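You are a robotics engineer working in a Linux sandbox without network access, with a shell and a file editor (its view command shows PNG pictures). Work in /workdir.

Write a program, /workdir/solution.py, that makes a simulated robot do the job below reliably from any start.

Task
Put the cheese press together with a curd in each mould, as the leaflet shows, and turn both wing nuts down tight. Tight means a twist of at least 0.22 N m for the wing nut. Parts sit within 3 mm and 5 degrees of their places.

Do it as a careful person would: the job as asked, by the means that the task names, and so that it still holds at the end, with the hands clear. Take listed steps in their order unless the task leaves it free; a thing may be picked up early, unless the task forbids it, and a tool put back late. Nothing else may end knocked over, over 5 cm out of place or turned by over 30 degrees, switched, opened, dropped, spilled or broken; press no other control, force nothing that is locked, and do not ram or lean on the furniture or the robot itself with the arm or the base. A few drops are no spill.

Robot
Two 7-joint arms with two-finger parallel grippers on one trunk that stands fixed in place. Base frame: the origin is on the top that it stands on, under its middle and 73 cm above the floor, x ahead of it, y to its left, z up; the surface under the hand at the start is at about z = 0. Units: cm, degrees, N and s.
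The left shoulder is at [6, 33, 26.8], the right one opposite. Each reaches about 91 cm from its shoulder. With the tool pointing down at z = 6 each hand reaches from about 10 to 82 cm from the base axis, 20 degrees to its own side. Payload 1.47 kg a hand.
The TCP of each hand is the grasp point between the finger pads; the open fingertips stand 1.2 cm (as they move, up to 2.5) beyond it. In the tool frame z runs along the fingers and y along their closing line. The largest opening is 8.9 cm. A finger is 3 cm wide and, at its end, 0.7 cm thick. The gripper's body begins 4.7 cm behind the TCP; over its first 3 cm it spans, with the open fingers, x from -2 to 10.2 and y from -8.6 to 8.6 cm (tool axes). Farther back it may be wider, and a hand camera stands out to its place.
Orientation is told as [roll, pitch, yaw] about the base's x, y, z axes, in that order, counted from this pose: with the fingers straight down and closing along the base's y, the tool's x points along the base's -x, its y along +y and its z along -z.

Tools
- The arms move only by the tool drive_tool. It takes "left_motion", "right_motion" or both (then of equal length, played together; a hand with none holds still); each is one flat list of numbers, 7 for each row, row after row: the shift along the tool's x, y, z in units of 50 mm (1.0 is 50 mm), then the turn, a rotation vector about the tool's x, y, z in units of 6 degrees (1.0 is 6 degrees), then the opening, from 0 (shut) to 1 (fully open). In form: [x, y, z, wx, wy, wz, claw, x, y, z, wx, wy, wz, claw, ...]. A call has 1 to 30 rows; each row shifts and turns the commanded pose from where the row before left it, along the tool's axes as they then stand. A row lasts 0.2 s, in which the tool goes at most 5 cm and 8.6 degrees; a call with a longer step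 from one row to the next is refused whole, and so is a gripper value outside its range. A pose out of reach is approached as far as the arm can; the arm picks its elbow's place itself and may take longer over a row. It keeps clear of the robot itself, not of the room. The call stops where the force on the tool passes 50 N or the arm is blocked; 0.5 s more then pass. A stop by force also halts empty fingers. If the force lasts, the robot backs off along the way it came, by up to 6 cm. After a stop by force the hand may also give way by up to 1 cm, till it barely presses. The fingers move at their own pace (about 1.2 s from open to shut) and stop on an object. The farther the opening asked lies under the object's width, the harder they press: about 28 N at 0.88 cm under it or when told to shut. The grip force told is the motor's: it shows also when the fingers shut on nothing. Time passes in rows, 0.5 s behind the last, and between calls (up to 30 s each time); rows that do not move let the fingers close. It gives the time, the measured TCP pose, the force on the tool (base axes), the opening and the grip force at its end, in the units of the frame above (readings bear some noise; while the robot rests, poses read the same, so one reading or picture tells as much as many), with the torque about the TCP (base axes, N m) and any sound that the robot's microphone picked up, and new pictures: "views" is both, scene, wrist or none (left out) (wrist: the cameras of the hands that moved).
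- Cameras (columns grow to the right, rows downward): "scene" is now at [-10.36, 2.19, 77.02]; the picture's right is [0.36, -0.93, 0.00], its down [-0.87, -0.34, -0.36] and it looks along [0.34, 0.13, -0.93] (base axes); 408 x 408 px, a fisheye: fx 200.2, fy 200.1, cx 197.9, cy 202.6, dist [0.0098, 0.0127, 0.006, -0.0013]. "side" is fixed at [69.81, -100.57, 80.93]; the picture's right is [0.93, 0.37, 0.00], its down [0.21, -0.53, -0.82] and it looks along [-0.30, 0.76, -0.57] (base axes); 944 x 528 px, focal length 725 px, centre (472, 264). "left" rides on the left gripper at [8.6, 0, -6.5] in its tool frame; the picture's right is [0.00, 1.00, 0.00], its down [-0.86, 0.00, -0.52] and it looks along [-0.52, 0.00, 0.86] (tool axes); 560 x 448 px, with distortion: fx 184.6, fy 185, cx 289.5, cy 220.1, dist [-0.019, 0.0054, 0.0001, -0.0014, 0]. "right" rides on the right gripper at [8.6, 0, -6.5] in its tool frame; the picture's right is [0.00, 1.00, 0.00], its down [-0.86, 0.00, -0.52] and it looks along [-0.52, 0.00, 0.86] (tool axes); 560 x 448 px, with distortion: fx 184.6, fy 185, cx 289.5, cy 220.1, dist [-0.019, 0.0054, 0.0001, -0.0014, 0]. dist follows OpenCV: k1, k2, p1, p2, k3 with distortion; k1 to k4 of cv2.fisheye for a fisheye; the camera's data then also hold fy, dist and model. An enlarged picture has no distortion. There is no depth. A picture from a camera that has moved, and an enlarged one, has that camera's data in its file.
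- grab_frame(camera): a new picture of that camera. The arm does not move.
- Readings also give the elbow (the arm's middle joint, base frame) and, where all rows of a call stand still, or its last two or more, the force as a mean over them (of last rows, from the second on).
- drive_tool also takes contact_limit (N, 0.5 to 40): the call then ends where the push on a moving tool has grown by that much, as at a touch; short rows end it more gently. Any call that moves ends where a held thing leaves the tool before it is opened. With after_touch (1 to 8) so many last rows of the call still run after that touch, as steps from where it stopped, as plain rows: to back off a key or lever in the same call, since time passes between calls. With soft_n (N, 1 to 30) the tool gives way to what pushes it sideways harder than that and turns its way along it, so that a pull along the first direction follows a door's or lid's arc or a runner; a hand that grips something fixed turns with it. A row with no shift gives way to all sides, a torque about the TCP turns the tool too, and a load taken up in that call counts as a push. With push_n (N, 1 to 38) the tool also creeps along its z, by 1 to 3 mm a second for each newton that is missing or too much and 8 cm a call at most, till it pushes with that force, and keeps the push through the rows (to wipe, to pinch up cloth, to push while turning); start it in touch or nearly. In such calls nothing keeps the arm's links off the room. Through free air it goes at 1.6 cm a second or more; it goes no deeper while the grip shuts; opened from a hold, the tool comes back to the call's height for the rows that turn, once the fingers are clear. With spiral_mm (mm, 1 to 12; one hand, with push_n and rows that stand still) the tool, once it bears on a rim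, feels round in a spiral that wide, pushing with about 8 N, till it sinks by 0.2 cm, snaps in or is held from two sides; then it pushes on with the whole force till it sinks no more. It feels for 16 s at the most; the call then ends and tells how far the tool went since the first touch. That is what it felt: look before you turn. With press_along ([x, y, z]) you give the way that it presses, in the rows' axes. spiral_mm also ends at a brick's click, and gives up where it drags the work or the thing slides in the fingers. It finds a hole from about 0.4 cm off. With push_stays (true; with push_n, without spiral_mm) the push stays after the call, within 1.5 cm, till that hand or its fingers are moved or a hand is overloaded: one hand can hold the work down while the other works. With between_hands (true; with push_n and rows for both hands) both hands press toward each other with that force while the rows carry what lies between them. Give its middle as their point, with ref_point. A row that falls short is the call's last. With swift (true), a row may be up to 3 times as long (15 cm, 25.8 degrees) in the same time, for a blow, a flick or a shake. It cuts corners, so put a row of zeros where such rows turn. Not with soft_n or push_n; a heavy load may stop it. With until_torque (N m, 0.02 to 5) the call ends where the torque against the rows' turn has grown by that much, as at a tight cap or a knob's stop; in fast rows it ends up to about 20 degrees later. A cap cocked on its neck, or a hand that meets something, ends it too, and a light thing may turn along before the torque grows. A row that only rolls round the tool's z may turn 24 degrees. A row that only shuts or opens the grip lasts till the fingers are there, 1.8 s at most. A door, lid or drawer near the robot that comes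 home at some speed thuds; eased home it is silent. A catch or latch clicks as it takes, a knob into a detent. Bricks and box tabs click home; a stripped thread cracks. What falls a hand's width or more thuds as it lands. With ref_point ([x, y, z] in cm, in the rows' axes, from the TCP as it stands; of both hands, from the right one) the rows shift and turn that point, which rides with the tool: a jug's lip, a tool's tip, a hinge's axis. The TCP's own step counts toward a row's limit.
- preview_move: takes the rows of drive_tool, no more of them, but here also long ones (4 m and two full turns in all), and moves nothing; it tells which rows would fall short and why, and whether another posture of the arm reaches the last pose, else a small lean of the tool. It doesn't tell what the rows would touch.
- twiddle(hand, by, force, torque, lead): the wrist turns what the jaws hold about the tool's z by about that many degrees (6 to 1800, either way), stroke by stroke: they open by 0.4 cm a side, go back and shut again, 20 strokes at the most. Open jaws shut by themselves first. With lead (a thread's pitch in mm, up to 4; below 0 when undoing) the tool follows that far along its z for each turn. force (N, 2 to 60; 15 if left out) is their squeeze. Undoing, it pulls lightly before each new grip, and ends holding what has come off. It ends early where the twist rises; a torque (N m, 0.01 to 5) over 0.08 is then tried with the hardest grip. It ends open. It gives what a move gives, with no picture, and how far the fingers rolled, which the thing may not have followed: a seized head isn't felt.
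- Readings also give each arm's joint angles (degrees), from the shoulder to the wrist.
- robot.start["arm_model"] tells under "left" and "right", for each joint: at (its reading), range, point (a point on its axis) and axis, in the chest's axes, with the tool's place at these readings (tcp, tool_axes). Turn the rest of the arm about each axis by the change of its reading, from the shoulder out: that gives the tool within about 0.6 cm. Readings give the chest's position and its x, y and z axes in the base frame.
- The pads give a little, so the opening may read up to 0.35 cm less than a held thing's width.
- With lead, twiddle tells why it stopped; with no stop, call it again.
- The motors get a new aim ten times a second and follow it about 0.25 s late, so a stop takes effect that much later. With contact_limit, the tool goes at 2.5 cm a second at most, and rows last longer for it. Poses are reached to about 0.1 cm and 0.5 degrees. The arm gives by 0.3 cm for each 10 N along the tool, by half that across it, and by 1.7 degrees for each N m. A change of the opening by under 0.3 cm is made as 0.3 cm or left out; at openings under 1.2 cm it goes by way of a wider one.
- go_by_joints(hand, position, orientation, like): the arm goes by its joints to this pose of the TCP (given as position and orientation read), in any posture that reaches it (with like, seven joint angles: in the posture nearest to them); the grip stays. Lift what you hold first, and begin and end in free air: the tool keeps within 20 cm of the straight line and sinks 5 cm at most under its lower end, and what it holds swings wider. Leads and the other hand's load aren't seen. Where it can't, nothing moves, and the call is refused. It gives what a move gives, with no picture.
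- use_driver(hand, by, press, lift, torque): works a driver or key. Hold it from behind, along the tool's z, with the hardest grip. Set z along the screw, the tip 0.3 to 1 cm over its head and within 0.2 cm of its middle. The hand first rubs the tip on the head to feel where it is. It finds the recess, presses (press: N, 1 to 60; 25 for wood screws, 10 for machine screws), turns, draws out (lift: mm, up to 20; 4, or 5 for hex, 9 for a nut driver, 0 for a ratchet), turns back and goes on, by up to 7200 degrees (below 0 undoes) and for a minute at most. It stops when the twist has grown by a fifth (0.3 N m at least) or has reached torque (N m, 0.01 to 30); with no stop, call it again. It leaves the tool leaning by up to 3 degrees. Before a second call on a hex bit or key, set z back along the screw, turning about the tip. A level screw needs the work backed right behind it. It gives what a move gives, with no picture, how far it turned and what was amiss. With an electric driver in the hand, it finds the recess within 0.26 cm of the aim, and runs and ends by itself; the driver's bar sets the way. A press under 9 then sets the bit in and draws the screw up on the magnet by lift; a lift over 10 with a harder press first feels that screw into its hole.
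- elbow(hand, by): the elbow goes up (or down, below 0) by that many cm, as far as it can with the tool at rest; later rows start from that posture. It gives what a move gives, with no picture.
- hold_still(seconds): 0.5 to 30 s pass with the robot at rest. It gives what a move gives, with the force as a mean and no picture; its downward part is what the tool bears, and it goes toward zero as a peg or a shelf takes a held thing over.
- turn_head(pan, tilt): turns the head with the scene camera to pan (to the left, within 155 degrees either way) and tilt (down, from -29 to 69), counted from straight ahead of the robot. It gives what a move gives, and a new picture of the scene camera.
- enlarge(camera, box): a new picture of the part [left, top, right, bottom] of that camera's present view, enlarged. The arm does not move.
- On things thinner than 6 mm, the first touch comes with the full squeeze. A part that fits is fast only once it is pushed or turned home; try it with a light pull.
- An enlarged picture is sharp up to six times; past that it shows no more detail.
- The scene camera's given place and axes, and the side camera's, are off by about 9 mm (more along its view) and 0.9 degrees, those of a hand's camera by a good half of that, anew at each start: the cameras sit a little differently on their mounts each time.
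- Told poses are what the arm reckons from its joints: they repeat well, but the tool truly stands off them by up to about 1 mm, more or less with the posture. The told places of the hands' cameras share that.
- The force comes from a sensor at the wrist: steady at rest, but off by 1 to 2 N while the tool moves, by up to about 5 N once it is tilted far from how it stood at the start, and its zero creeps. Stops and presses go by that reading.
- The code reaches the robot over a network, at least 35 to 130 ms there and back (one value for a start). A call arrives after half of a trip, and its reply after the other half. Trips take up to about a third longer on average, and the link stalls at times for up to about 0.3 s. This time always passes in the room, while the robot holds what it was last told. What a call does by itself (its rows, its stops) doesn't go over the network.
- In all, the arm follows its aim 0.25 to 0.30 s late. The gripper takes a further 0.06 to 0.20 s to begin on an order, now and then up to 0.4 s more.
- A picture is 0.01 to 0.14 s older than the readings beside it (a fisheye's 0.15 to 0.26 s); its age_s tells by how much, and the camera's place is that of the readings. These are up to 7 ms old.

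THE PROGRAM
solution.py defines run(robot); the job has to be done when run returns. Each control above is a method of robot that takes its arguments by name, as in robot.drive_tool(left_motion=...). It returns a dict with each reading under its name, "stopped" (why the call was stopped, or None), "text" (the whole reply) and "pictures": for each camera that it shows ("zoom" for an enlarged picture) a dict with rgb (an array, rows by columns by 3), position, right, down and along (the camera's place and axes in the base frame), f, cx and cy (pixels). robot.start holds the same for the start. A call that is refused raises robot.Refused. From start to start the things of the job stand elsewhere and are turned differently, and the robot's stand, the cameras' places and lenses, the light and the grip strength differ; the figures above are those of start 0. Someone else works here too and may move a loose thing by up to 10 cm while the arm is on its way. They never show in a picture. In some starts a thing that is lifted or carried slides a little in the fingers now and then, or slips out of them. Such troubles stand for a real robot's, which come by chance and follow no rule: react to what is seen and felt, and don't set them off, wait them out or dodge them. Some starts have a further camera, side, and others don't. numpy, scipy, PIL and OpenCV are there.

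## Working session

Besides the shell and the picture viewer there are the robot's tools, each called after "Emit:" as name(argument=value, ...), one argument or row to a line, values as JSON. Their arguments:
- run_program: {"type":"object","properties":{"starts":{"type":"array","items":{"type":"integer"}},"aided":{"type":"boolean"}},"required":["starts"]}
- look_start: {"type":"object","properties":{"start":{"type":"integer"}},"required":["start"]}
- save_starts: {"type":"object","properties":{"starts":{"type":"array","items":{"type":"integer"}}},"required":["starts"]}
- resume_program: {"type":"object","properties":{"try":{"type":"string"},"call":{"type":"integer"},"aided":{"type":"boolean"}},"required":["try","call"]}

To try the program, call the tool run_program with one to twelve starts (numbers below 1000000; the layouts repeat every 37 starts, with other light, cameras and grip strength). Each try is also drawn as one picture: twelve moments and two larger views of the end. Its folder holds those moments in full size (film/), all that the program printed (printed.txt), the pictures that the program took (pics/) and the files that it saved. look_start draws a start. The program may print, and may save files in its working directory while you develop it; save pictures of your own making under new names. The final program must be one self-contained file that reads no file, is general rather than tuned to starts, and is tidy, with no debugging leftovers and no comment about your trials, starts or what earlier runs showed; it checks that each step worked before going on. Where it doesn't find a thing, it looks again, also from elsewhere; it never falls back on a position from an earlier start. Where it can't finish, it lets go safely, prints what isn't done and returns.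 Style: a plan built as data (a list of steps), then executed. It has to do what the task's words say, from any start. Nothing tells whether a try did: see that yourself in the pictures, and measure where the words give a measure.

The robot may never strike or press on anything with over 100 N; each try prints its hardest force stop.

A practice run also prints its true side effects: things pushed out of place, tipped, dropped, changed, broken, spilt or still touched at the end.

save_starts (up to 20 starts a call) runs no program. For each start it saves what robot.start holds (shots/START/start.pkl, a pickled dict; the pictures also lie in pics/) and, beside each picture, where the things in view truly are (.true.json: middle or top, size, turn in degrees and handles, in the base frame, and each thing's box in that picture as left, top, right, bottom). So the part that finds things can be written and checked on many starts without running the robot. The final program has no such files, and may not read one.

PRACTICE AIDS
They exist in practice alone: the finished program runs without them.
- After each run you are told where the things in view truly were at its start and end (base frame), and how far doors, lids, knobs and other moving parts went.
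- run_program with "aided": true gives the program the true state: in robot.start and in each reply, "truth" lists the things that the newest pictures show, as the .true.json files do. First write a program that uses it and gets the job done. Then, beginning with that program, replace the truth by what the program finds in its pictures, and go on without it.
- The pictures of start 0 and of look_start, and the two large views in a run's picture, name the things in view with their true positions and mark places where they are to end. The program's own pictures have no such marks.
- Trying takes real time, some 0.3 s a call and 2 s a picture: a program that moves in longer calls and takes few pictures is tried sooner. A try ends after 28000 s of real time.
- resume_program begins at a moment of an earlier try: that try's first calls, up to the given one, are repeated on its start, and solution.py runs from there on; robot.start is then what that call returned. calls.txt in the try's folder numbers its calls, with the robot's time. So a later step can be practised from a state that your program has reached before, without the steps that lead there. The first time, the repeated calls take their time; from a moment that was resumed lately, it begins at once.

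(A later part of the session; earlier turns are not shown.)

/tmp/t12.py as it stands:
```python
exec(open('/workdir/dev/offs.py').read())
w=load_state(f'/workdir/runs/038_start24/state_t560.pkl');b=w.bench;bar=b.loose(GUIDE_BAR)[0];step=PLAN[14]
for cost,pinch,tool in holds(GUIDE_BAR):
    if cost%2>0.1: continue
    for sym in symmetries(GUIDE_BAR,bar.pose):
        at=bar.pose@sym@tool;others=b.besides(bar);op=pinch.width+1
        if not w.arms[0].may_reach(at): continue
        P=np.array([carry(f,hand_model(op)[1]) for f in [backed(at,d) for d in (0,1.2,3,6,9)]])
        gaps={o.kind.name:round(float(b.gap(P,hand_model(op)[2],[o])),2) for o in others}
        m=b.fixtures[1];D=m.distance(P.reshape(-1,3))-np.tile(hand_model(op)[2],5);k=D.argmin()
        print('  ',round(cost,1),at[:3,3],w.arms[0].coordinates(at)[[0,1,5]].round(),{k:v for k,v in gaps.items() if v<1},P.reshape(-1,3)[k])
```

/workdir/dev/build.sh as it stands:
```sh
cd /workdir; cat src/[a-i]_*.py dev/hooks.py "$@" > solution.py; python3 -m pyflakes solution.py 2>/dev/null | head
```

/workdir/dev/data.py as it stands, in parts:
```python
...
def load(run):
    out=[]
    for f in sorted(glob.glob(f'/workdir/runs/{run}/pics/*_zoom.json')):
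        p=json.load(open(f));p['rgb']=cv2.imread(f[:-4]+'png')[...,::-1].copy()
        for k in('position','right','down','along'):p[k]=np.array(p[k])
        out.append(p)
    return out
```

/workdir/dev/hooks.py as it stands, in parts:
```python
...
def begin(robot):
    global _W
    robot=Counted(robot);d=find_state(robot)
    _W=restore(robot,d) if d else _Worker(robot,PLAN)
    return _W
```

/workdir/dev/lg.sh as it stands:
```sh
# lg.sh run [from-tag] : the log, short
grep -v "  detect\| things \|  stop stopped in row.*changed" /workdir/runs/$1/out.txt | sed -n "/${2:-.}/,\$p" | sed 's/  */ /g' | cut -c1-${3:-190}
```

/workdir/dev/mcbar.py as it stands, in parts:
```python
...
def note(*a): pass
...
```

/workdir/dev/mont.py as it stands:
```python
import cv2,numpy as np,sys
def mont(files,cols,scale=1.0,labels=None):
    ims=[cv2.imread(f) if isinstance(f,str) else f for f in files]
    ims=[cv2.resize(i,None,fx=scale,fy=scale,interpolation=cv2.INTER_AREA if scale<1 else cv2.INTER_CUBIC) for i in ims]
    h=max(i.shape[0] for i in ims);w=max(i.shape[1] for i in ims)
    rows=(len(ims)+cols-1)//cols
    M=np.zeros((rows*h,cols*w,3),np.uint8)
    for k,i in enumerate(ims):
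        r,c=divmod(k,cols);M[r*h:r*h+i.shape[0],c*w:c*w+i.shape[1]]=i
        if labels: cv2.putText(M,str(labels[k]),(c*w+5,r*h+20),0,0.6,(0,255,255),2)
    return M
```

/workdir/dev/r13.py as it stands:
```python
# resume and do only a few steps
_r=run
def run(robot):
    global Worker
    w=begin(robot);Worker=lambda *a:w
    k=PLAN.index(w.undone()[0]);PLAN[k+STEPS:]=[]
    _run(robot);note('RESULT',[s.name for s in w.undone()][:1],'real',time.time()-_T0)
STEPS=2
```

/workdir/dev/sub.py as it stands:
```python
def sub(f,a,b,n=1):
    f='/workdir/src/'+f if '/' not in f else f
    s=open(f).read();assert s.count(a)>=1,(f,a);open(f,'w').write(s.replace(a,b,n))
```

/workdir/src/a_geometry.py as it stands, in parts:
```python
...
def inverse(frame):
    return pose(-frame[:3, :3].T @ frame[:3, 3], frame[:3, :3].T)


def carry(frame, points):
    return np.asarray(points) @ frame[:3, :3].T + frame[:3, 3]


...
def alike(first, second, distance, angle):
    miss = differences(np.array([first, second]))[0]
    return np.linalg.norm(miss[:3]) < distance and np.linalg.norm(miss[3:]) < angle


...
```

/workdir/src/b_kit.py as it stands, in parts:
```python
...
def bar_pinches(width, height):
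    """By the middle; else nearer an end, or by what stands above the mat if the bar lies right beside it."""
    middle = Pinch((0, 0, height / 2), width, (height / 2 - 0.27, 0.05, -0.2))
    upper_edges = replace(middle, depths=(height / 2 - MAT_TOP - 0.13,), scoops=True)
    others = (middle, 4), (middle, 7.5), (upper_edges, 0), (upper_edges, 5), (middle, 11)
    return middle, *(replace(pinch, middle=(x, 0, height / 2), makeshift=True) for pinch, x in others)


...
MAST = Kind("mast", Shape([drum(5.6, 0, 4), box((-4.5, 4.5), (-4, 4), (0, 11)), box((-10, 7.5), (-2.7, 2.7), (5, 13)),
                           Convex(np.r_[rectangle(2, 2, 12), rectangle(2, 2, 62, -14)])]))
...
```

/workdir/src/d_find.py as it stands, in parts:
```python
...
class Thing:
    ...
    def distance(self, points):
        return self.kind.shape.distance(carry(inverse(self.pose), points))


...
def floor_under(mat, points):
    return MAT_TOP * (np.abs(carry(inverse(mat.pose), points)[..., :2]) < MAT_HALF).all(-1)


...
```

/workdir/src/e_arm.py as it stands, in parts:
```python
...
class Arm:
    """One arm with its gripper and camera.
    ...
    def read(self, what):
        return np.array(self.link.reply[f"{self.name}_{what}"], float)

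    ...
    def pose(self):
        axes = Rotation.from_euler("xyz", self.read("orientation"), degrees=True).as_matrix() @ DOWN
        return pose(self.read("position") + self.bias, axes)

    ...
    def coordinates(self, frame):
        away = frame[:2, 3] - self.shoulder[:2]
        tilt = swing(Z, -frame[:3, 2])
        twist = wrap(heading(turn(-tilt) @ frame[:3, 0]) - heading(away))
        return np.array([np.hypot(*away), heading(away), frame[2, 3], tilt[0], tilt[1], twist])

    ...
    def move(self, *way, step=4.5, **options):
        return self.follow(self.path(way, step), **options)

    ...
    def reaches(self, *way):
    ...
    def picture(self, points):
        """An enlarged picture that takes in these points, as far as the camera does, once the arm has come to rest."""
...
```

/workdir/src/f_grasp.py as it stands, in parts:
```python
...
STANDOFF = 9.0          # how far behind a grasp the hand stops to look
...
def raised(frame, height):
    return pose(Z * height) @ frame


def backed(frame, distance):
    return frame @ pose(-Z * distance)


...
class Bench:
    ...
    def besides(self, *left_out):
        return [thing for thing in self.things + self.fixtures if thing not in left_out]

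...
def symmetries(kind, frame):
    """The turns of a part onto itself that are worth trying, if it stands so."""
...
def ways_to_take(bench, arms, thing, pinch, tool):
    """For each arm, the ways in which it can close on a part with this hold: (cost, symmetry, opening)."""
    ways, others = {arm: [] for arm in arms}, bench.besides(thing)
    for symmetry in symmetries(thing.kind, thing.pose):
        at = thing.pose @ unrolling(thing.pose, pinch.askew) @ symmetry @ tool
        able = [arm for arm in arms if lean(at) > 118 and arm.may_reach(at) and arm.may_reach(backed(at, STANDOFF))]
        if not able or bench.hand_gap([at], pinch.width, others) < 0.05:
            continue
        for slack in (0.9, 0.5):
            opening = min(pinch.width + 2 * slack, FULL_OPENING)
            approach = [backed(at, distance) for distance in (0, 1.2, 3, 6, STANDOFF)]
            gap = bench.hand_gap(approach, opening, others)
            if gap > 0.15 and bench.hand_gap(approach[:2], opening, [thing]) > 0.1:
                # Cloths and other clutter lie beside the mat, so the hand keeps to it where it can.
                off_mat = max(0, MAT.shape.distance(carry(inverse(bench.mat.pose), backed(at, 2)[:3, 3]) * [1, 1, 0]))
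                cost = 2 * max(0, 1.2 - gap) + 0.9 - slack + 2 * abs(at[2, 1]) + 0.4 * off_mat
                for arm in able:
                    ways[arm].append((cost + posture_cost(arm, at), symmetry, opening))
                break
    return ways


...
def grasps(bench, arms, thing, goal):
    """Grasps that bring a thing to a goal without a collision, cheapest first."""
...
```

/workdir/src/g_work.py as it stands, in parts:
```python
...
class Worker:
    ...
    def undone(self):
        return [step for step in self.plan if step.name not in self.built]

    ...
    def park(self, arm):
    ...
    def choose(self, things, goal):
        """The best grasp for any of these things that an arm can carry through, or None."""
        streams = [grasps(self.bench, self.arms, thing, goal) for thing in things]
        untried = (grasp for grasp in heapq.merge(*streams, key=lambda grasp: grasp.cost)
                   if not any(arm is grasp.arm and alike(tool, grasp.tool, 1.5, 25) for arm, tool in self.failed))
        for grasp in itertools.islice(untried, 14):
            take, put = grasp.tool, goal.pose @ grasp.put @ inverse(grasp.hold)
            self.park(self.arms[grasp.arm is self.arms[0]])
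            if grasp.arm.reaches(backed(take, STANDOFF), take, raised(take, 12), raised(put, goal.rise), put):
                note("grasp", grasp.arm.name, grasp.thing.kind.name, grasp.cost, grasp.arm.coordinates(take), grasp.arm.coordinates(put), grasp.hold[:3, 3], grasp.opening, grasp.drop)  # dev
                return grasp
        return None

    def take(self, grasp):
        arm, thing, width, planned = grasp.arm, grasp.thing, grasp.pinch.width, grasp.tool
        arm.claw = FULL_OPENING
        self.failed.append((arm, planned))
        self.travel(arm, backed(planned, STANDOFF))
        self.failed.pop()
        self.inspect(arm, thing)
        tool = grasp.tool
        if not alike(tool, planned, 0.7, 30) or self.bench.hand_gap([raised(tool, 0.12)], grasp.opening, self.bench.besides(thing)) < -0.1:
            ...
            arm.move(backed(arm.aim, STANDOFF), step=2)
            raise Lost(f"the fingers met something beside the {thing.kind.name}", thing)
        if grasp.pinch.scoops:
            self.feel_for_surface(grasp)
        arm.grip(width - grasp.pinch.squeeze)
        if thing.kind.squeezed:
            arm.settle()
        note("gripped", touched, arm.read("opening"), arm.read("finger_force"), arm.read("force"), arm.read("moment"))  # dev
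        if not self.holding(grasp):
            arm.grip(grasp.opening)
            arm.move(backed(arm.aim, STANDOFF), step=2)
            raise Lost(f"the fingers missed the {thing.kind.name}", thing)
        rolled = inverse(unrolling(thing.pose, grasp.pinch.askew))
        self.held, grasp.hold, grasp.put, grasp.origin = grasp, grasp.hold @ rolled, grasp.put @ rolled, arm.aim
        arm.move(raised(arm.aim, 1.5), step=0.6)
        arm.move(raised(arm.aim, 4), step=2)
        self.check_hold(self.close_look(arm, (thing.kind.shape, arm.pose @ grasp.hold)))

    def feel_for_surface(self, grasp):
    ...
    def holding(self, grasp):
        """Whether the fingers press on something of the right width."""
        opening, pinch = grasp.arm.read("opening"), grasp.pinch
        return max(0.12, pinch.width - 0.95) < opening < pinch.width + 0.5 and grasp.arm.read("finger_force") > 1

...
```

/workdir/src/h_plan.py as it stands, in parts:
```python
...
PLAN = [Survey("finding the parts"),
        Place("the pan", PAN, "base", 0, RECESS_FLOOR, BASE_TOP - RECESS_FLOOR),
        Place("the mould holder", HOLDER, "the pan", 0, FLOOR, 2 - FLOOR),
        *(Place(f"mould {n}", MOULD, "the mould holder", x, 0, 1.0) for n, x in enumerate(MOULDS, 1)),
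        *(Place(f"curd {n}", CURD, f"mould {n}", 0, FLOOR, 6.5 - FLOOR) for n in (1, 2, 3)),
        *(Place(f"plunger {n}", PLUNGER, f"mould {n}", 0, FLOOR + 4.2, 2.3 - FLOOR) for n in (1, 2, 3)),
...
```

View /workdir/tmp/m.png

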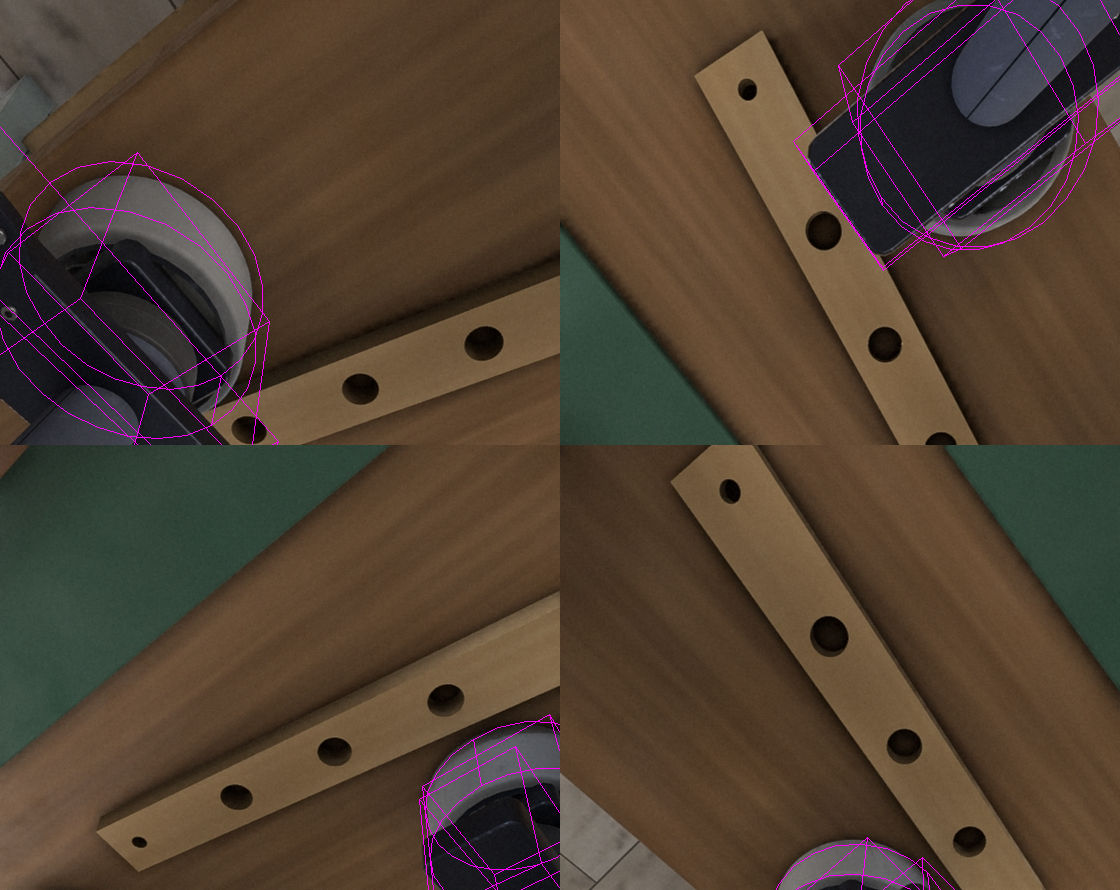

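```bash
cd /workdir; python3 - <<'E'
exec(open('dev/sub.py').read())
sub('b_kit.py','others = (middle, 4), (middle, 7.5), (upper_edges, 0), (upper_edges, 5), (middle, 11)','others = (middle, 3.5), (middle, 6.5), (middle, 9), (upper_edges, 0), (upper_edges, 5), (middle, 11.5)')
s=open('src/g_work.py').read()
a=s.index('        streams = [grasps(self.bench');b=s.index('    def take(self, grasp):')
s=s[:a]+'''        streams, refused = [grasps(self.bench, self.arms, thing, goal) for thing in things], []
        for grasp in heapq.merge(*streams, key=lambda grasp: grasp.cost):
            arm, take, put = grasp.arm, grasp.tool, goal.pose @ grasp.put @ inverse(grasp.hold)
            if (any(one is arm and alike(tool, take, 1.5, 25) for one, tool in self.failed)
                    or any(one is arm and alike(first, take, 1, 10) and alike(last, put, 1, 10) for one, first, last in refused)):
                continue
            self.park(self.arms[arm is self.arms[0]])
            if arm.reaches(backed(take, STANDOFF), take, raised(take, 12), raised(put, goal.rise), put):
                note("grasp", arm.name, grasp.thing.kind.name, grasp.cost, arm.coordinates(take), arm.coordinates(put), grasp.hold[:3, 3], grasp.opening, grasp.drop)  # dev
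                return grasp
            refused.append((arm, take, put))
            if len(refused) == 14:
                break
        return None

'''+s[b:]
open('src/g_work.py','w').write(s)
sub('g_work.py','''        arm.move(raised(arm.aim, 1.5), step=0.6)
''','''        arm.move(raised(arm.aim, 1.5), step=0.6)
        if MAST.shape.distance(carry(raised(thing.pose, 8), thing.kind.shape.points)).min() < 1.5:
            arm.move(pose(3 * X) @ arm.aim, step=1)     # out from under the mast's head
''')
E
bash dev/build.sh dev/r13.py; python3 /tmp/t12.py; timeout 100 python3 dev/mcbar.py cases
```

```text
   0.0 [9.81 6.18 2.66] [ 27. -82. -16.] {'mast': -0.75} [ 7.15 -2.34 12.18]
   0.0 [9.81 6.18 2.66] [ 27. -82. -16.] {'mast': -0.75} [ 7.15 -2.34 12.18]
   2.0 [10.27  9.65  2.66] [ 24. -80. -18.] {'mast': -0.56} [ 7.34 -0.96  8.06]
   2.0 [9.34 2.71 2.66] [ 30. -84. -14.] {'mast': -2.76} [4.74 0.34 9.93]
   4.0 [10.67 12.62  2.66] [ 21. -77. -21.] {'mast': -0.16} [7.74 2.02 8.06]
   4.0 [ 8.94 -0.26  2.66] [ 33. -85. -13.] {'mast': -2.96} [ 3.81 -0.14  9.93]
   6.0 [11.01 15.1   2.66] [ 19. -74. -23.] {} [8.81 4.39 8.06]
   6.0 [ 8.61 -2.74  2.66] [ 36. -86. -12.] {'mast': -3.05} [ 4.68 -0.05  8.22]
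   8.0 [9.81 6.18 3.52] [ 27. -82. -16.] {'mast': -0.75} [ 7.15 -2.33 10.57]
   8.0 [9.81 6.18 3.52] [ 27. -82. -16.] {'mast': -0.75} [ 7.15 -2.33 10.57]
   10.0 [10.47 11.13  3.52] [ 22. -78. -19.] {'mast': -0.36} [7.54 0.53 8.92]
   10.0 [9.14 1.22 3.52] [ 32. -84. -13.] {'mast': -2.95} [4.71 0.15 8.22]
   12.0 [ 8.28 -5.22  2.66] [ 38. -87. -11.] {'mast': -1.45} [ 3.45 -2.84  9.08]
038_start6 13 s6l[24  4] ok 1
038_start6 t497 s0ul[22  8] ok 0
038_start29 t481 s4r[24  6] ok 1
038_start24 t560 s4r[23  7] ok 1
```

Emit:
resume_program(
  try="038_start24",
  call=560,
  aided=true,
)

```text
start 24: the program ran to its end; ended at 826 s after 84 calls; force stops 0; side effects: none; picture: runs/040_start24/film.png
truly, at the start (base frame, cm): blue whey pan middle [26.0, 39.5, 2.0], turned -90.0 degrees; mould holder middle [38.8, 39.5, 2.7], turned -90.0 degrees; cheese mould middle [23.5, -9.8, 4.3], turned -14.0 degrees; curd round middle [33.2, -13.0, 3.1], turned -90.0 degrees; wooden plunger middle [41.5, -13.0, 4.6], turned -90.0 degrees; cheese mould middle [18.7, -23.7, 4.0], turned 74.0 degrees; curd round middle [33.2, -21.5, 3.1], turned -90.0 degrees; wooden plunger middle [41.1, -19.7, 4.6], turned -91.0 degrees; cheese mould middle [20.8, -32.8, 4.3], turned 137.0 degrees; curd round middle [33.6, -28.7, 3.1], turned -93.0 degrees; wooden plunger middle [42.2, -32.0, 4.6], turned -139.0 degrees; pale guide bar middle [15.0, 10.6, 0.7], turned -96.0 degrees; dark press bar middle [48.6, 4.6, 1.9], turned -88.0 degrees; red spacer middle [45.8, 37.6, 5.0], turned -8.0 degrees; thick washer middle [48.0, 48.0, 2.1], turned -90.0 degrees; red spacer middle [44.9, 24.1, 5.0], turned -31.0 degrees
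truly, at the end (base frame, cm): blue whey pan middle [35.6, 9.0, 4.1], turned -90.0 degrees; mould holder middle [35.6, 9.2, 5.2], turned -90.0 degrees; cheese mould middle [35.7, 9.3, 6.7], turned -13.0 degrees; wooden plunger middle [35.5, 2.6, 11.7], turned -86.0 degrees; cheese mould middle [35.6, 16.0, 6.7], turned -1.0 degrees; wooden plunger middle [35.6, 9.2, 11.7], turned -95.0 degrees; cheese mould middle [35.4, 2.6, 6.7], turned -147.0 degrees; wooden plunger middle [35.5, 16.0, 11.7], turned -131.0 degrees; pale guide bar middle [35.5, 9.1, 12.3], turned -90.0 degrees; dark press bar middle [35.5, 9.0, 16.2], turned -90.0 degrees; red spacer middle [35.5, 23.1, 7.6], turned -7.0 degrees; thick washer middle [48.0, 48.0, 2.1], turned -90.0 degrees; red spacer middle [35.5, -5.1, 7.6], turned -40.0 degrees; thick washer middle [48.0, 42.5, 2.1], turned -90.0 degrees; wing nut middle [46.2, -18.0, 1.9], turned 88.0 degrees; wing nut middle [50.1, -27.5, 1.9], turned 64.0 degrees
The press is put together and both wing nuts are tight.
```

```bash
cd /workdir; bash dev/lg.sh 040_start24 | head -40 | cut -c1-170
```

```text
 0.0 #0 resume 0.02 t560
 719.0 #564 grasp right guide bar 6.17 [42.86 84.28 2.66 -0. 0. -1.93] [46.55 69.05 3.66 0. 0. 20.98] [-3.5 0. 2.66] 5.80 0.00
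 726.6 #568 refit guide bar [ 0.13 -0.05 0.01 0. 0. 0.05] 0.97 0.85 172
 733.2 #571 gripped False 4.0 26.4 [ 0.6 -0.7 0.9] [0.16 0.14 0.04]
 738.0 #576 hold [-0.03 0.01 0.06 -0.02 -0.11 -0.07] 0.91 0.76 108 4.0 25.7
 740.5 #580 hold [-0.01 0. 0. -0.03 -0.02 -0.01] 0.93 0.97 108 4.0 26.2
 744.6 #582 lower True -0.04 [ 0.5 -0.8 -0.7] [0.16 0.08 0.01]
 748.4 #585 ===== r585
 754.6 #588 grasp left guide bar 0.01 [ 30.89 -57.39 3.66 0. -0. -32.57] [ 38.09 -38.89 14.21 -0. -0. -51.22] [0. 0. 2.66] 5.80 0.00
 761.2 #592 refit base [-0. 0. 0.01 -0. -0. 0.03] 0.91 0.84 284
 764.4 #596 refit guide bar [ 0.13 -0.09 0.01 -0. 0. -0.16] 0.97 0.99 180
 771.0 #599 gripped False 4.0 27.5 [0.2 0.3 0. ] [-0.09 0.06 -0.05]
 774.4 #603 hold [ 0.06 -0.09 -0.05 0.01 0.09 0.03] 0.95 0.89 97 4.0 27.6
 777.6 #607 hold [ 0.01 0. -0.01 0.02 0.02 -0. ] 0.95 0.95 96 4.0 27.4
 777.6 #607 refit base [ 0. 0.02 -0. 0. -0. -0.04] 0.88 0.76 58
 783.1 #609 lower True 3.66 [ 1.2 0. -1.3] [-0.06 0.17 -0.02]
 786.0 #610 lower True 0.05 [0.5 0.3 0.5] [-0.07 0.07 -0.06]
 790.7 #615 judge guide bar [ 0.03 0. 0.01 0. -0.01 -0.16] 0.91 0.96 148
 790.7 #615 judge guide bar [ 0.02 0. 0.04 0.13 -0.07 -0.16] 0.91 0.96 148
 790.7 #615 ===== 14
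 790.7 #616 grasp left press bar 0.53 [ 51.35 -33.69 3.73 0. -0. -54.65] [ 38.1 -38.86 18.03 -0. -0. -51.25] [0. 0. 2.73] 5.00 0.00
 793.3 #620 refit base [ 0. -0. 0.01 -0. 0. -0. ] 0.90 0.85 255
 796.3 #624 refit press bar [-0.06 0.04 -0.03 -0. -0. -0.09] 0.94 0.96 134
 802.9 #627 gripped False 3.2 25.7 [ 0.5 -0.3 0.3] [-0.12 0.19 -0.16]
 806.3 #631 hold [ 0. -0.09 0.03 -0.06 -0.25 0.08] 0.82 0.87 56 3.2 26.4
 810.1 #635 hold [ 0. -0. 0.03 -0.01 -0.48 0.12] 0.92 0.91 56 3.2 26.2
 810.1 #635 refit base [ 0.01 -0.01 0. 0. 0. 0.03] 0.91 0.74 142
 815.9 #637 lower False -0.15 [0.7 0.4 2.2] [ 0.2 0.13 -0.02]
 820.7 #642 judge press bar [-0.16 0.02 -0.01 0. 0. 0.37] 0.81 0.97 123
 820.7 #642 judge press bar [-0.14 0.02 -0.12 0.16 -0.32 0.34] 0.82 0.98 123
 820.7 #642 ===== 15
 826.4 #644 RESULT [] real 181.22
```

```bash
cd /workdir; grep -n "missed the wing" -B9 -A3 runs/038_start21/out.txt | grep -v "detect\| things " | sed 's/  */ /g' | cut -c1-200 | head -40; for r in runs/038_*; do echo $r $(grep -c "surface" $r/out.txt) $(grep "surface" $r/out.txt | awk '{print $4,$5}' | tr '\n' ';'); done
```

```text
241- 898.1 #609 judge wing nut [-0.02 -0.01 0.01 -0. -0. -0.33] 0.86 0.99 100
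242- 898.1 #609 judge wing nut [-0.03 -0.09 0.17 -0.2 -0.1 -0.34] 0.91 0.99 100
243- 898.1 #609 ===== 18
244- 898.1 #610 grasp right wing nut 14.16 [47.39 19.01 3.45 -0.51 1.3 79.85] [41.18 13.6 3.96 60. -0.11 76.3 ] [-2. 0. 1.6] 6.40 0.00
245- 904.4 #614 refit wing nut [ 0.06 -0.05 0. -1.38 -0.54 0.76] 0.93 0.95 97
246- 909.9 #617 stop stopped in row 9 (right hand): the force on the tool changed by as muc
247- 912.3 #617 surface True -0.29 [-0.2 0. 0.6]
248- 913.2 #619 stop stopped in row 1 (right hand): the held thing left the tool; the comma
249- 916.0 #620 gripped False 3.55 0.0 [0.4 0.2 1. ] [-0.01 -0.01 -0.01]
250: 919.1 #622 TROUBLE the fingers missed the wing nut 
251- 919.1 #622 ===== t622
252- 938.3 #639 base [ 0.08 0.02 0. -0. -0. -0.07] 0.83 603
253- 938.3 #639 recheck mould True 0.83 0.76 116
--
257- 938.3 #639 recheck wing nut False 0.87 0.81 345
258- 938.3 #639 recheck washer True 0.97 0.97 108
260- 938.3 #640 grasp right wing nut 14.22 [47.71 18.97 3.44 -1. 2.13 74.05] [41.18 13.6 3.96 60. -0.11 76.3 ] [-2. 0. 1.6] 6.40 0.00
261- 948.0 #644 refit wing nut [ 0.08 -0.07 0.05 -1.61 -0.13 0.48] 0.93 0.99 97
262- 953.4 #647 stop stopped in row 10 (right hand): the force on the tool changed by as mu
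263- 956.1 #647 surface True -0.35 [-0.6 -0.2 0.4]
264- 957.0 #649 stop stopped in row 1 (right hand): the held thing left the tool; the comma
265- 959.9 #650 gripped False 3.55 0.1 [0.3 0. 0.6] [ 0.03 0. -0.01]
266: 963.0 #652 TROUBLE the fingers missed the wing nut 
267- 963.0 #652 ===== t652
268- 981.9 #669 base [-0.02 -0. 0.01 -0. -0. 0. ] 0.83 549
269- 981.9 #669 recheck mould True 0.81 0.71 89
runs/038_start13 3 True -0.14;True -0.07;True -0.12;
runs/038_start17 3 True -0.15;True -0.07;True -0.13;
runs/038_start18 2 True -0.13;True -0.18;
runs/038_start19 2 True -0.10;True -0.24;
runs/038_start21 2 True -0.29;True -0.35;
runs/038_start22 1 True -0.05;
runs/038_start23 3 True -0.15;True -0.17;True -0.18;
runs/038_start24 0
runs/038_start25 0
runs/038_start26 2 True -0.12;True -0.17;
runs/038_start29 0
runs/038_start6 0
```

```bash
cd /workdir; sed -n '269,300p' runs/038_start21/out.txt | grep -v "detect\|recheck" | sed 's/  */ /g' | cut -c1-200; cat dev/ovs.py; sed -n '615,622p' runs/038_start21/calls.txt | cut -c1-420; grep -A4 "surface" runs/038_start19/out.txt | sed 's/  */ /g' | cut -c1-150
```

```text
 981.9 #669 seat plunger 2 0.54 0.34 5
 981.9 #669 things [('wing nut', [51.1, -18.3, 1.9], 90)]
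 981.9 #669 TROUBLE no plunger is to be seen 
 981.9 #669 ===== t669
1012.2 #689 base [-0.07 0.11 0.06 0. -0. -0.04] 0.93 621
1012.2 #689 seat plunger 1 0.72 0.37 21
1012.2 #689 seat plunger 2 0.74 0.36 18
import sys,glob,cv2;sys.path.insert(0,'/workdir/dev')
from mont import mont
# usage: ovs.py cols scale run:call,call ...
cols=int(sys.argv[1]);sc=float(sys.argv[2]);F=[];L=[]
for a in sys.argv[3:]:
    r,c=a.split(':');fs=sorted(glob.glob(f'/workdir/runs/{r}/ov_*.jpg'))
    if '-' in c: lo,hi=map(int,c.split('-'));fs=[f for f in fs if lo<=int(f[-8:-4])<=hi]
    else: fs=[f for f in fs if int(f[-8:-4]) in map(int,c.split(','))]
    F+=fs;L+=[r[:3]+'_'+r.split('start')[-1]+' '+f[-8:-4] for f in fs]
cv2.imwrite('/tmp/m.jpg',mont(F,cols,sc,L),[1,88])
615 906.6 s drive_tool
616 909.9 s drive_tool
617 912.3 s drive_tool
618 913.2 s drive_tool
619 915.1 s drive_tool
620 916.0 s drive_tool
621 917.5 s drive_tool
622 919.1 s drive_tool
1106.5 #688 surface True -0.10 [ 0.1 -0.2 1.2]
1109.4 #690 gripped False 4.48 27.0 [ 0.1 -0.1 1.3] [ 0.03 -0.02 0. ]
1113.2 #694 hold [ 0.03 0.09 0.03 -0.42 -0.49 0.27] 0.88 0.99 98 4.48 27.5
1118.1 #698 hold [ 0. -0. -0. -0.24 0.37 0.11] 0.93 0.99 98 4.48 27.6
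1119.5 #700 stop stopped in row 11 (right hand): the held thing left the tool; the comm
--
1270.6 #795 surface True -0.24 [ 0.2 -0.1 1. ]
1273.6 #797 gripped False 4.48 27.0 [ 0.2 -0.5 0.9] [0.06 0.02 0. ]
1277.3 #801 hold [ 0.03 0.13 0.05 -0.23 -0.32 0.2 ] 0.86 0.99 99 4.48 27.5
1282.2 #805 hold [-0.01 -0. 0. -0.08 0.34 0.01] 0.93 0.99 99 4.48 28.5
1283.5 #807 stop stopped in row 12 (right hand): the held thing left the tool; the comm
```

```bash
cd /workdir; python3 dev/ovs.py 3 0.75 038_start21:614,644 038_start19:685-694; python3 - <<'E'
import pickle
R=pickle.load(open('/workdir/runs/038_start21/rec.pkl','rb'))
for r in R:
    if r['kind']=='wing nut': print(r['call'],r['tag'],r['mid'].round(2),[(t['centre'],t['yaw'],t['tilt']) for t in r['truth'] if 'nut' in t['name']])
E
```

```text
591 loose [ 48.81 -26.08   2.16] []
598 held [ 48.91 -26.18   7.68] []
602 held [35.67 23.19 23.87] []
609 judged [35.48 23.12 19.5 ] []
614 loose [ 50.85 -18.44   1.85] []
644 loose [ 51.01 -18.34   1.85] []
```

View /tmp/m.jpg

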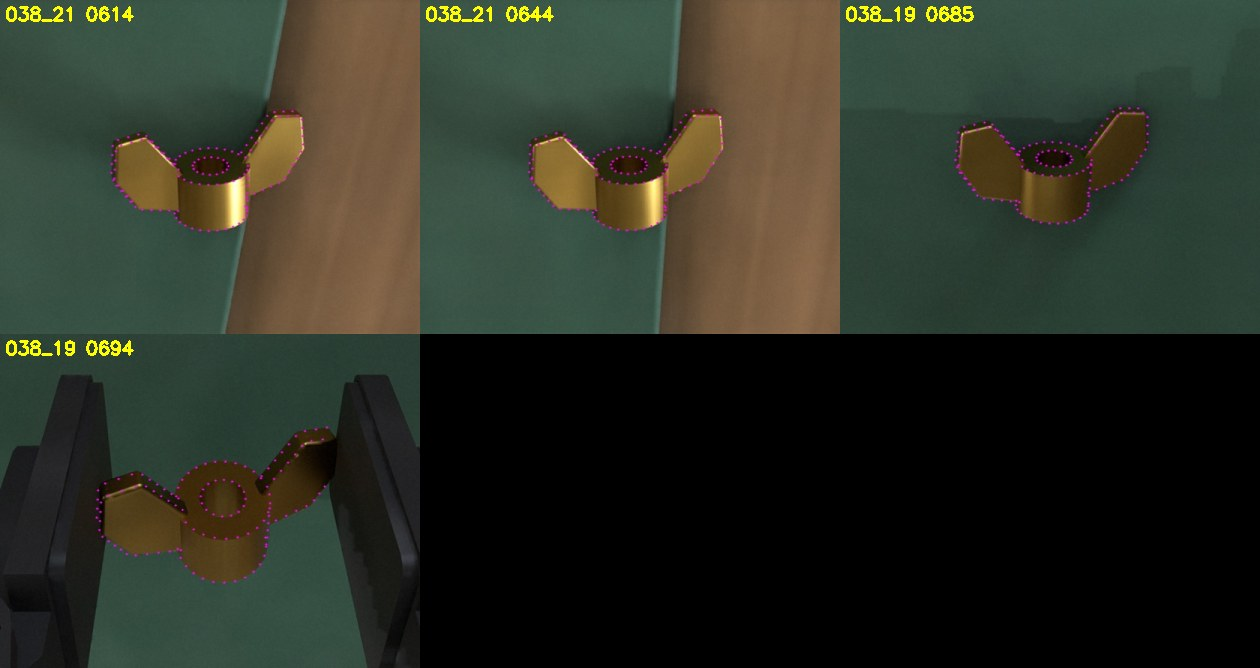

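```bash
cd /workdir; cat > dev/r14.py <<'E'
# resume, with pictures around each grip
_grip=Arm.grip
def grip(arm,opening):
    def snap():
        v=arm.picture(carry(arm.pose,[(x,y,z) for x in(-3,3) for y in(-4,4) for z in(0,3)]));cv2.imwrite(f'ov_{_N[0]:04d}.jpg',v.rgb[...,::-1]);note('snap',arm.read('opening'),arm.read('finger_force'),arm.read('force'),arm.pose[:3,3])
    if opening<arm.claw: snap()
    _grip(arm,opening);snap()
Arm.grip=grip
ATTEMPTS=2
def run(robot):
    global Worker
    w=begin(robot);Worker=lambda *a:w
    k=PLAN.index(w.undone()[0]);PLAN[k+1:]=[]
    _run(robot)
E
bash dev/build.sh dev/r14.py
```

```text
(no output)
```

Emit:
resume_program(
  try="038_start21",
  call=609,
  aided=true,
)

```text
start 21: the program ran to its end; ended at 991 s after 66 calls; force stops 0; side effects: none; picture: runs/041_start21/film.png
truly, at the start (base frame, cm): blue whey pan middle [24.7, 42.5, 2.0], turned -100.0 degrees; mould holder middle [38.8, 39.5, 2.7], turned -90.0 degrees; cheese mould middle [23.6, -5.5, 4.3], turned -13.0 degrees; curd round middle [33.2, -13.0, 3.1], turned -90.0 degrees; wooden plunger middle [42.3, -14.2, 4.6], turned -51.0 degrees; cheese mould middle [21.2, -21.9, 4.3], turned -12.0 degrees; curd round middle [30.7, -22.8, 3.1], turned 68.0 degrees; wooden plunger middle [43.1, -24.5, 4.6], turned -135.0 degrees; cheese mould middle [20.9, -35.9, 3.9], turned -72.0 degrees; curd round middle [51.5, -33.6, 3.1], turned -32.0 degrees; wooden plunger middle [42.7, -33.3, 4.6], turned -34.0 degrees; pale guide bar middle [14.2, 6.2, 0.7], turned 99.0 degrees; dark press bar middle [47.5, 9.0, 1.9], turned -90.0 degrees; red spacer middle [50.5, 34.9, 5.0], turned -156.0 degrees; thick washer middle [48.0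, 48.0, 2.1], turned -90.0 degrees; red spacer middle [48.9, 29.3, 5.0], turned 28.0 degrees
truly, at the end (base frame, cm): blue whey pan middle [35.6, 9.1, 4.1], turned -90.0 degrees; mould holder middle [35.8, 9.2, 5.2], turned -90.0 degrees; cheese mould middle [35.8, 9.2, 6.7], turned -9.0 degrees; curd round middle [36.0, 2.3, 6.0], turned -83.0 degrees; wooden plunger middle [35.8, 9.1, 11.7], turned -55.0 degrees; cheese mould middle [35.9, 2.4, 6.7], turned -16.0 degrees; curd round middle [35.9, 9.2, 6.0], turned 69.0 degrees; wooden plunger middle [35.8, 2.4, 11.7], turned -130.0 degrees; cheese mould middle [35.7, 15.9, 6.7], turned -59.0 degrees; curd round middle [35.7, 15.9, 6.0], turned -29.0 degrees; wooden plunger middle [35.7, 15.8, 11.7], turned -27.0 degrees; pale guide bar middle [35.6, 9.0, 12.3], turned 90.0 degrees; dark press bar middle [35.6, 9.1, 16.2], turned -90.0 degrees; red spacer middle [35.6, -5.2, 7.6], turned -157.0 degrees; thick washer middle [35.5, -5.1, 17.3], turned -82.0 degrees; red spacer middle [35.5, 23.2, 7.6], turned 35.0 degrees
At wing nut 2: the fingers missed the wing nut
Not done: wing nut 2.
```

```bash
cd /workdir; bash dev/lg.sh 041_start21 | grep -v recheck | head -40 | cut -c1-170; python3 dev/ovs.py 4 0.6 041_start21:610-680
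```

```text
 0.0 #0 resume 0.03 18
 898.3 #610 grasp right wing nut 14.17 [47.39 19.01 3.45 -0.51 1.3 79.85] [41.67 13.44 3.96 60. -0.11 76.46] [-2. 0. 1.6] 6.40 0.00
 904.4 #614 refit wing nut [ 0.06 -0.04 0. -1.01 -0.09 0.65] 0.93 0.95 97
 912.3 #617 surface True -0.30 [-0.5 -0.2 0.6]
 914.3 #620 snap 6.36 0.1 [-0.2 -0.1 -0.1] [ 50.77 -17.63 3.19]
 917.1 #623 snap 3.55 0.1 [0.5 0.6 2.4] [ 50.77 -17.62 3.32]
 917.1 #623 gripped False 3.55 0.1 [0.5 0.6 2.4] [-0.03 0.03 -0.01]
 919.8 #626 snap 6.36 0.1 [-0.3 0. -0.3] [ 50.78 -17.6 3.24]
 921.6 #627 TROUBLE the fingers missed the wing nut 
 921.6 #627 ===== t627
 940.7 #644 base [ 0.05 0.01 -0. -0. -0. -0.06] 0.84 560
 940.7 #644 seat wing nut 2 0.22 0.30 257
 940.7 #645 grasp right wing nut 6.89 [ 48.78 17.45 3.55 -0.6 30.03 -15.38] [ 41.73 13.8 3.8 0. 0. 135. ] [0. 1.14 1.94] 4.08 0.00
 949.2 #649 refit wing nut [-0.08 0.1 0.05 -1.18 -1.13 -1.93] 0.96 0.99 71
 955.8 #653 snap 4.08 0.0 [-0.1 -0.4 0.3] [ 52.26 -18.26 3.58]
 958.6 #656 snap 2.23 18.9 [0.5 1.5 1.6] [ 52.29 -18.22 3.62]
 958.6 #656 gripped False 2.23 18.9 [0.5 1.5 1.6] [ 0.13 -0.02 -0.04]
 962.4 #660 hold [ 0.01 -0.04 0.02 0.06 1.08 -0.12] 0.95 0.99 56 2.23 19.5
 970.0 #664 hold [ 0.02 -0. -0. 0.15 0.03 -0.23] 0.93 0.99 56 2.23 19.7
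 974.5 #666 lower True 0.01 [-0.3 -0.4 -0.2] [ 0.08 -0.03 0. ]
 976.7 #669 snap 3.19 0.1 [-0.4 -0.5 -0.1] [ 46.62 -23.03 3.83]
 979.6 #671 ===== r671
```

View /tmp/m.jpg

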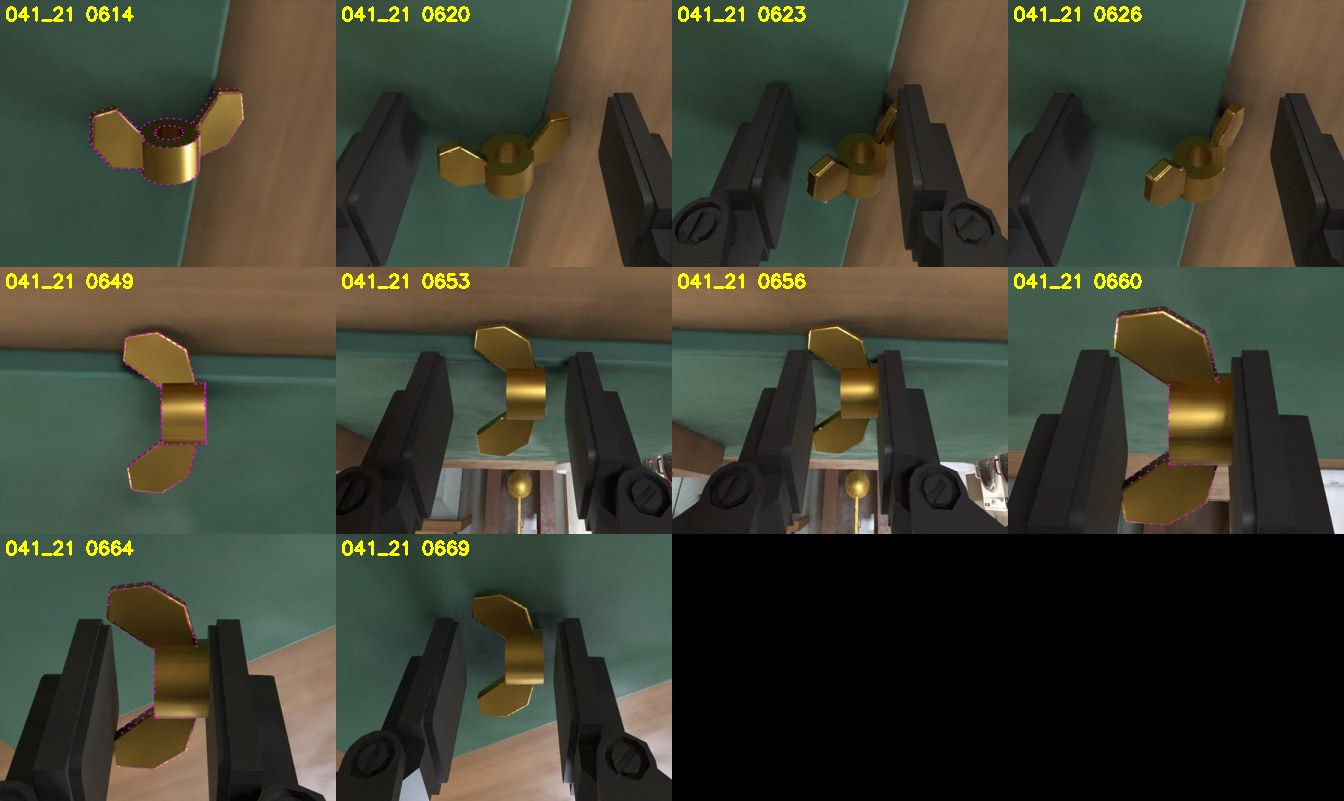

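```bash
cd /workdir; python3 - <<'E'
exec(open('dev/sub.py').read())
sub('f_grasp.py','''    ways, others = {arm: [] for arm in arms}, bench.besides(thing)
    for symmetry in symmetries(thing.kind, thing.pose):
''','''    ways, others = {arm: [] for arm in arms}, bench.besides(thing)
    if pinch.scoops and pinch.askew and np.ptp(floor_under(bench.mat, carry(thing.pose, thing.kind.shape.corners))):
        return ways     # over the mat's edge it would roll away from the fingers
    for symmetry in symmetries(thing.kind, thing.pose):
''')
sub('g_work.py','''        if not self.holding(grasp):
            arm.grip(grasp.opening)
''','''        if not self.holding(grasp):
            self.failed.append((arm, tool))
            arm.grip(grasp.opening)
''')
E
grep -n "TROUBLE" -B7 runs/038_start19/out.txt | grep -v "detect\| things \|recheck" | sed 's/  */ /g' | cut -c1-170 | head -70
```

```text
57- 251.5 #143 spiral [-0.33 0.03 -0.04] None
58- 251.5 #144 stop stopped in row 3 (left hand): the force on the tool changed by as much
59- 252.7 #144 lower True 1.61 [-0.6 -0.1 2. ] [0.03 0.01 0.03]
60- 269.6 #145 spiral [-0.25 0.27 -0.42] None
61- 269.6 #146 stop stopped in row 3 (left hand): the force on the tool changed by as much
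62- 270.9 #146 lower True 1.19 [ 0. -0.3 2.2] [ 0.04 -0.01 -0.01]
63- 275.0 #151 hold [-0.06 -0. -0.01 0.05 40.63 -0.04] 0.46 0.70 109 6.96 0.1
64: 275.0 #151 TROUBLE the mould holder is not as it should be between the fingers 
--
239- 795.1 #495 judge spacer [0.06 0.04 0. 0.01 0. 0. ] 0.84 0.99 24
240- 795.1 #495 judge spacer [ 0.03 0.07 0.04 0.27 0.06 -0. ] 0.83 0.99 23
241- 795.1 #495 ===== 13
242- 795.1 #496 grasp left guide bar 1.72 [ 35.54 -72.55 2.64 0. -0. -18.98] [ 41.34 -44.38 14.19 0. -0. -45.71] [0. 0. 2.64] 5.00 0.00
243- 798.8 #500 refit base [-0.05 -0.1 0.02 -0. 0. 0.09] 0.88 0.81 258
244- 802.6 #504 refit guide bar [-0.29 -0.15 0.03 -0. -0. 0.15] 0.96 0.88 176
245- 804.9 #506 stop stopped in row 13 (left hand): the force on the tool changed by as muc
246: 810.1 #507 TROUBLE the fingers met something beside the guide bar 
--
264- 845.1 #528 grasp right guide bar 1.94 [33.9 71.76 2.64 0. -0. 16.84] [47.23 51.27 14.19 0. -0. 38.47] [0. 0. 2.64] 5.00 0.00
265- 853.0 #532 refit base [ 0.07 0.11 -0.03 -0. 0. -0.03] 0.85 0.81 243
266- 856.9 #536 refit guide bar [-0. 0.14 -0.07 0. 0. -0.05] 0.97 0.76 175
267: 856.9 #536 TROUBLE the guide bar has shifted 
--
346-1098.2 #685 refit wing nut [ 0.05 -0. 0.25 1.17 -2.89 -0.21] 0.91 0.99 96
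347-1104.5 #688 stop stopped in row 7 (right hand): the force on the tool changed by as muc
348-1106.5 #688 surface True -0.10 [ 0.1 -0.2 1.2]
349-1109.4 #690 gripped False 4.48 27.0 [ 0.1 -0.1 1.3] [ 0.03 -0.02 0. ]
350-1113.2 #694 hold [ 0.03 0.09 0.03 -0.42 -0.49 0.27] 0.88 0.99 98 4.48 27.5
351-1118.1 #698 hold [ 0. -0. -0. -0.24 0.37 0.11] 0.93 0.99 98 4.48 27.6
352-1119.5 #700 stop stopped in row 11 (right hand): the held thing left the tool; the comm
353:1122.4 #700 TROUBLE the right hand did not get there: stopped in row 11 (right hand): the held thing left the tool; the commanded pose is now the measured one 
--
393-1262.6 #792 refit wing nut [-0.02 0.08 0.12 4.4 2.82 2.54] 0.88 0.99 98
394-1268.1 #795 stop stopped in row 9 (right hand): the force on the tool changed by as muc
395-1270.6 #795 surface True -0.24 [ 0.2 -0.1 1. ]
396-1273.6 #797 gripped False 4.48 27.0 [ 0.2 -0.5 0.9] [0.06 0.02 0. ]
397-1277.3 #801 hold [ 0.03 0.13 0.05 -0.23 -0.32 0.2 ] 0.86 0.99 99 4.48 27.5
398-1282.2 #805 hold [-0.01 -0. 0. -0.08 0.34 0.01] 0.93 0.99 99 4.48 28.5
399-1283.5 #807 stop stopped in row 12 (right hand): the held thing left the tool; the comm
400:1286.6 #807 TROUBLE the right hand did not get there: stopped in row 12 (right hand): the held thing left the tool; the commanded pose is now the measured one 
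--
445-1471.5 #948 refit wing nut [ 0.13 -0.18 -0.03 0. -0. 0.13] 0.92 0.99 74
446-1478.5 #952 stroke True 90.18 1.68 [-1. -2.8 1.2] 0.01
447-1482.2 #956 refit wing nut [ 0.17 -0.17 -0.05 -0. 0. 0.36] 0.91 0.99 74
448-1485.9 #959 refit wing nut [-0.16 0.17 -0.08 -0. 0. 0.1 ] 0.91 0.97 74
449-1487.7 #960 ===== 20
450-1502.9 #967 refit wing nut [ 0.06 0.4 0.2 0. -0. 0.75] 0.91 0.93 87
451-1506.5 #970 refit wing nut [ -0.22 0.36 0.01 0. -0. -12.02] 0.44 0.78 80
452:1508.6 #971 TROUBLE a wing nut is not to be seen on its rod 
```

```bash
cd /workdir; sed -n '44,80p' runs/038_start19/out.txt | grep -v "detect\| things \|recheck" | sed 's/  */ /g' | cut -c1-170; sed -n '452,470p' runs/038_start19/out.txt | grep -v "detect\| things \|recheck" | sed 's/  */ /g' | cut -c1-170; ls runs/038_start19/ov_01[2-5]*; python3 dev/ovs.py 4 0.6 038_start19:120-152 038_start19:967,970
```

```text
 204.7 #127 hold [-0.17 -0.17 -0.16 -0.02 -0.08 0.19] 0.81 0.94 223 7.76 27.2
 211.4 #131 hold [ 0.01 -0.01 0. -0.11 0.35 -0.12] 0.80 0.88 223 7.76 27.4
 211.4 #131 refit pan [ 0.14 -0.04 -0.01 0. -0. -0.19] 0.70 0.99 125
 214.4 #134 hold [-0. -0. 0. 0.02 -0.07 0.02] 0.82 0.92 223 7.76 27.1
 214.4 #134 refit pan [-0.01 -0.03 -0.01 0. -0. -0.07] 0.68 0.99 126
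 216.8 #137 hold [-0. 0. 0. 0.02 0.01 0. ] 0.82 0.90 223 7.76 26.5
 216.8 #137 refit pan [ 0.03 0.01 -0.02 0. -0. -0.02] 0.70 0.99 129
 220.0 #140 stop stopped in row 9 (left hand): the force on the tool changed by as much
 222.5 #140 lower True 1.37 [-0.1 0.1 -0.5] [-0.07 -0.03 0. ]
 222.5 #141 stop stopped in row 2 (left hand): the held thing left the tool; the comman
 233.0 #141 spiral [ 0.05 -0.22 0.5 ] stopped in row 2 (left hand): the held thing left the tool; the commanded pose is now the measured one
 233.0 #142 stop stopped in row 5 (left hand): the force on the tool changed by as much
 234.6 #142 lower True 1.64 [-0.7 0.1 1.9] [ 0.07 -0.03 0.02]
 251.5 #143 spiral [-0.33 0.03 -0.04] None
 251.5 #144 stop stopped in row 3 (left hand): the force on the tool changed by as much
 252.7 #144 lower True 1.61 [-0.6 -0.1 2. ] [0.03 0.01 0.03]
 269.6 #145 spiral [-0.25 0.27 -0.42] None
 269.6 #146 stop stopped in row 3 (left hand): the force on the tool changed by as much
 270.9 #146 lower True 1.19 [ 0. -0.3 2.2] [ 0.04 -0.01 -0.01]
 275.0 #151 hold [-0.06 -0. -0.01 0.05 40.63 -0.04] 0.46 0.70 109 6.96 0.1
 275.0 #151 TROUBLE the mould holder is not as it should be between the fingers 
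 275.0 #151 ===== t151
 299.3 #169 base [-0.01 0.24 0.11 -0. 0. 0.01] 0.92 906
 299.3 #169 seat the mould holder 0.88 0.95 856
 304.8 #172 grasp right mould 0.92 [ 20.09 -14.79 6.72 -0. 0. 23.13] [ 47.69 51.62 9.22 0. -0. -36.59] [0. 0. 5.72] 7.60 0.00
 309.7 #176 refit mould [-0.1 0.1 -0.14 0. -0. -0. ] 0.91 0.99 96
 316.7 #179 gripped False 5.8 25.2 [0.1 0.5 0.5] [-0.06 0.02 0. ]
 320.4 #183 hold [-0. 0.12 0.25 1.17 -0.03 0. ] 0.92 0.99 88 5.8 25.1
 327.5 #187 hold [-0.01 0.01 0.02 0.18 0.05 0. ] 0.93 0.94 88 5.8 25.2
 327.5 #187 refit mould holder [ 0.31 0.18 -0.02 -0. -0. -0.19] 0.94 0.82 108
1508.6 #971 TROUBLE a wing nut is not to be seen on its rod 
1508.6 #971 ===== t971
1532.0 #988 base [-0.28 -0.3 0.18 -0. 0. 0.67] 0.85 695
runs/038_start19/ov_0120.jpg
runs/038_start19/ov_0127.jpg
runs/038_start19/ov_0131.jpg
runs/038_start19/ov_0134.jpg
runs/038_start19/ov_0137.jpg
runs/038_start19/ov_0151.jpg
```

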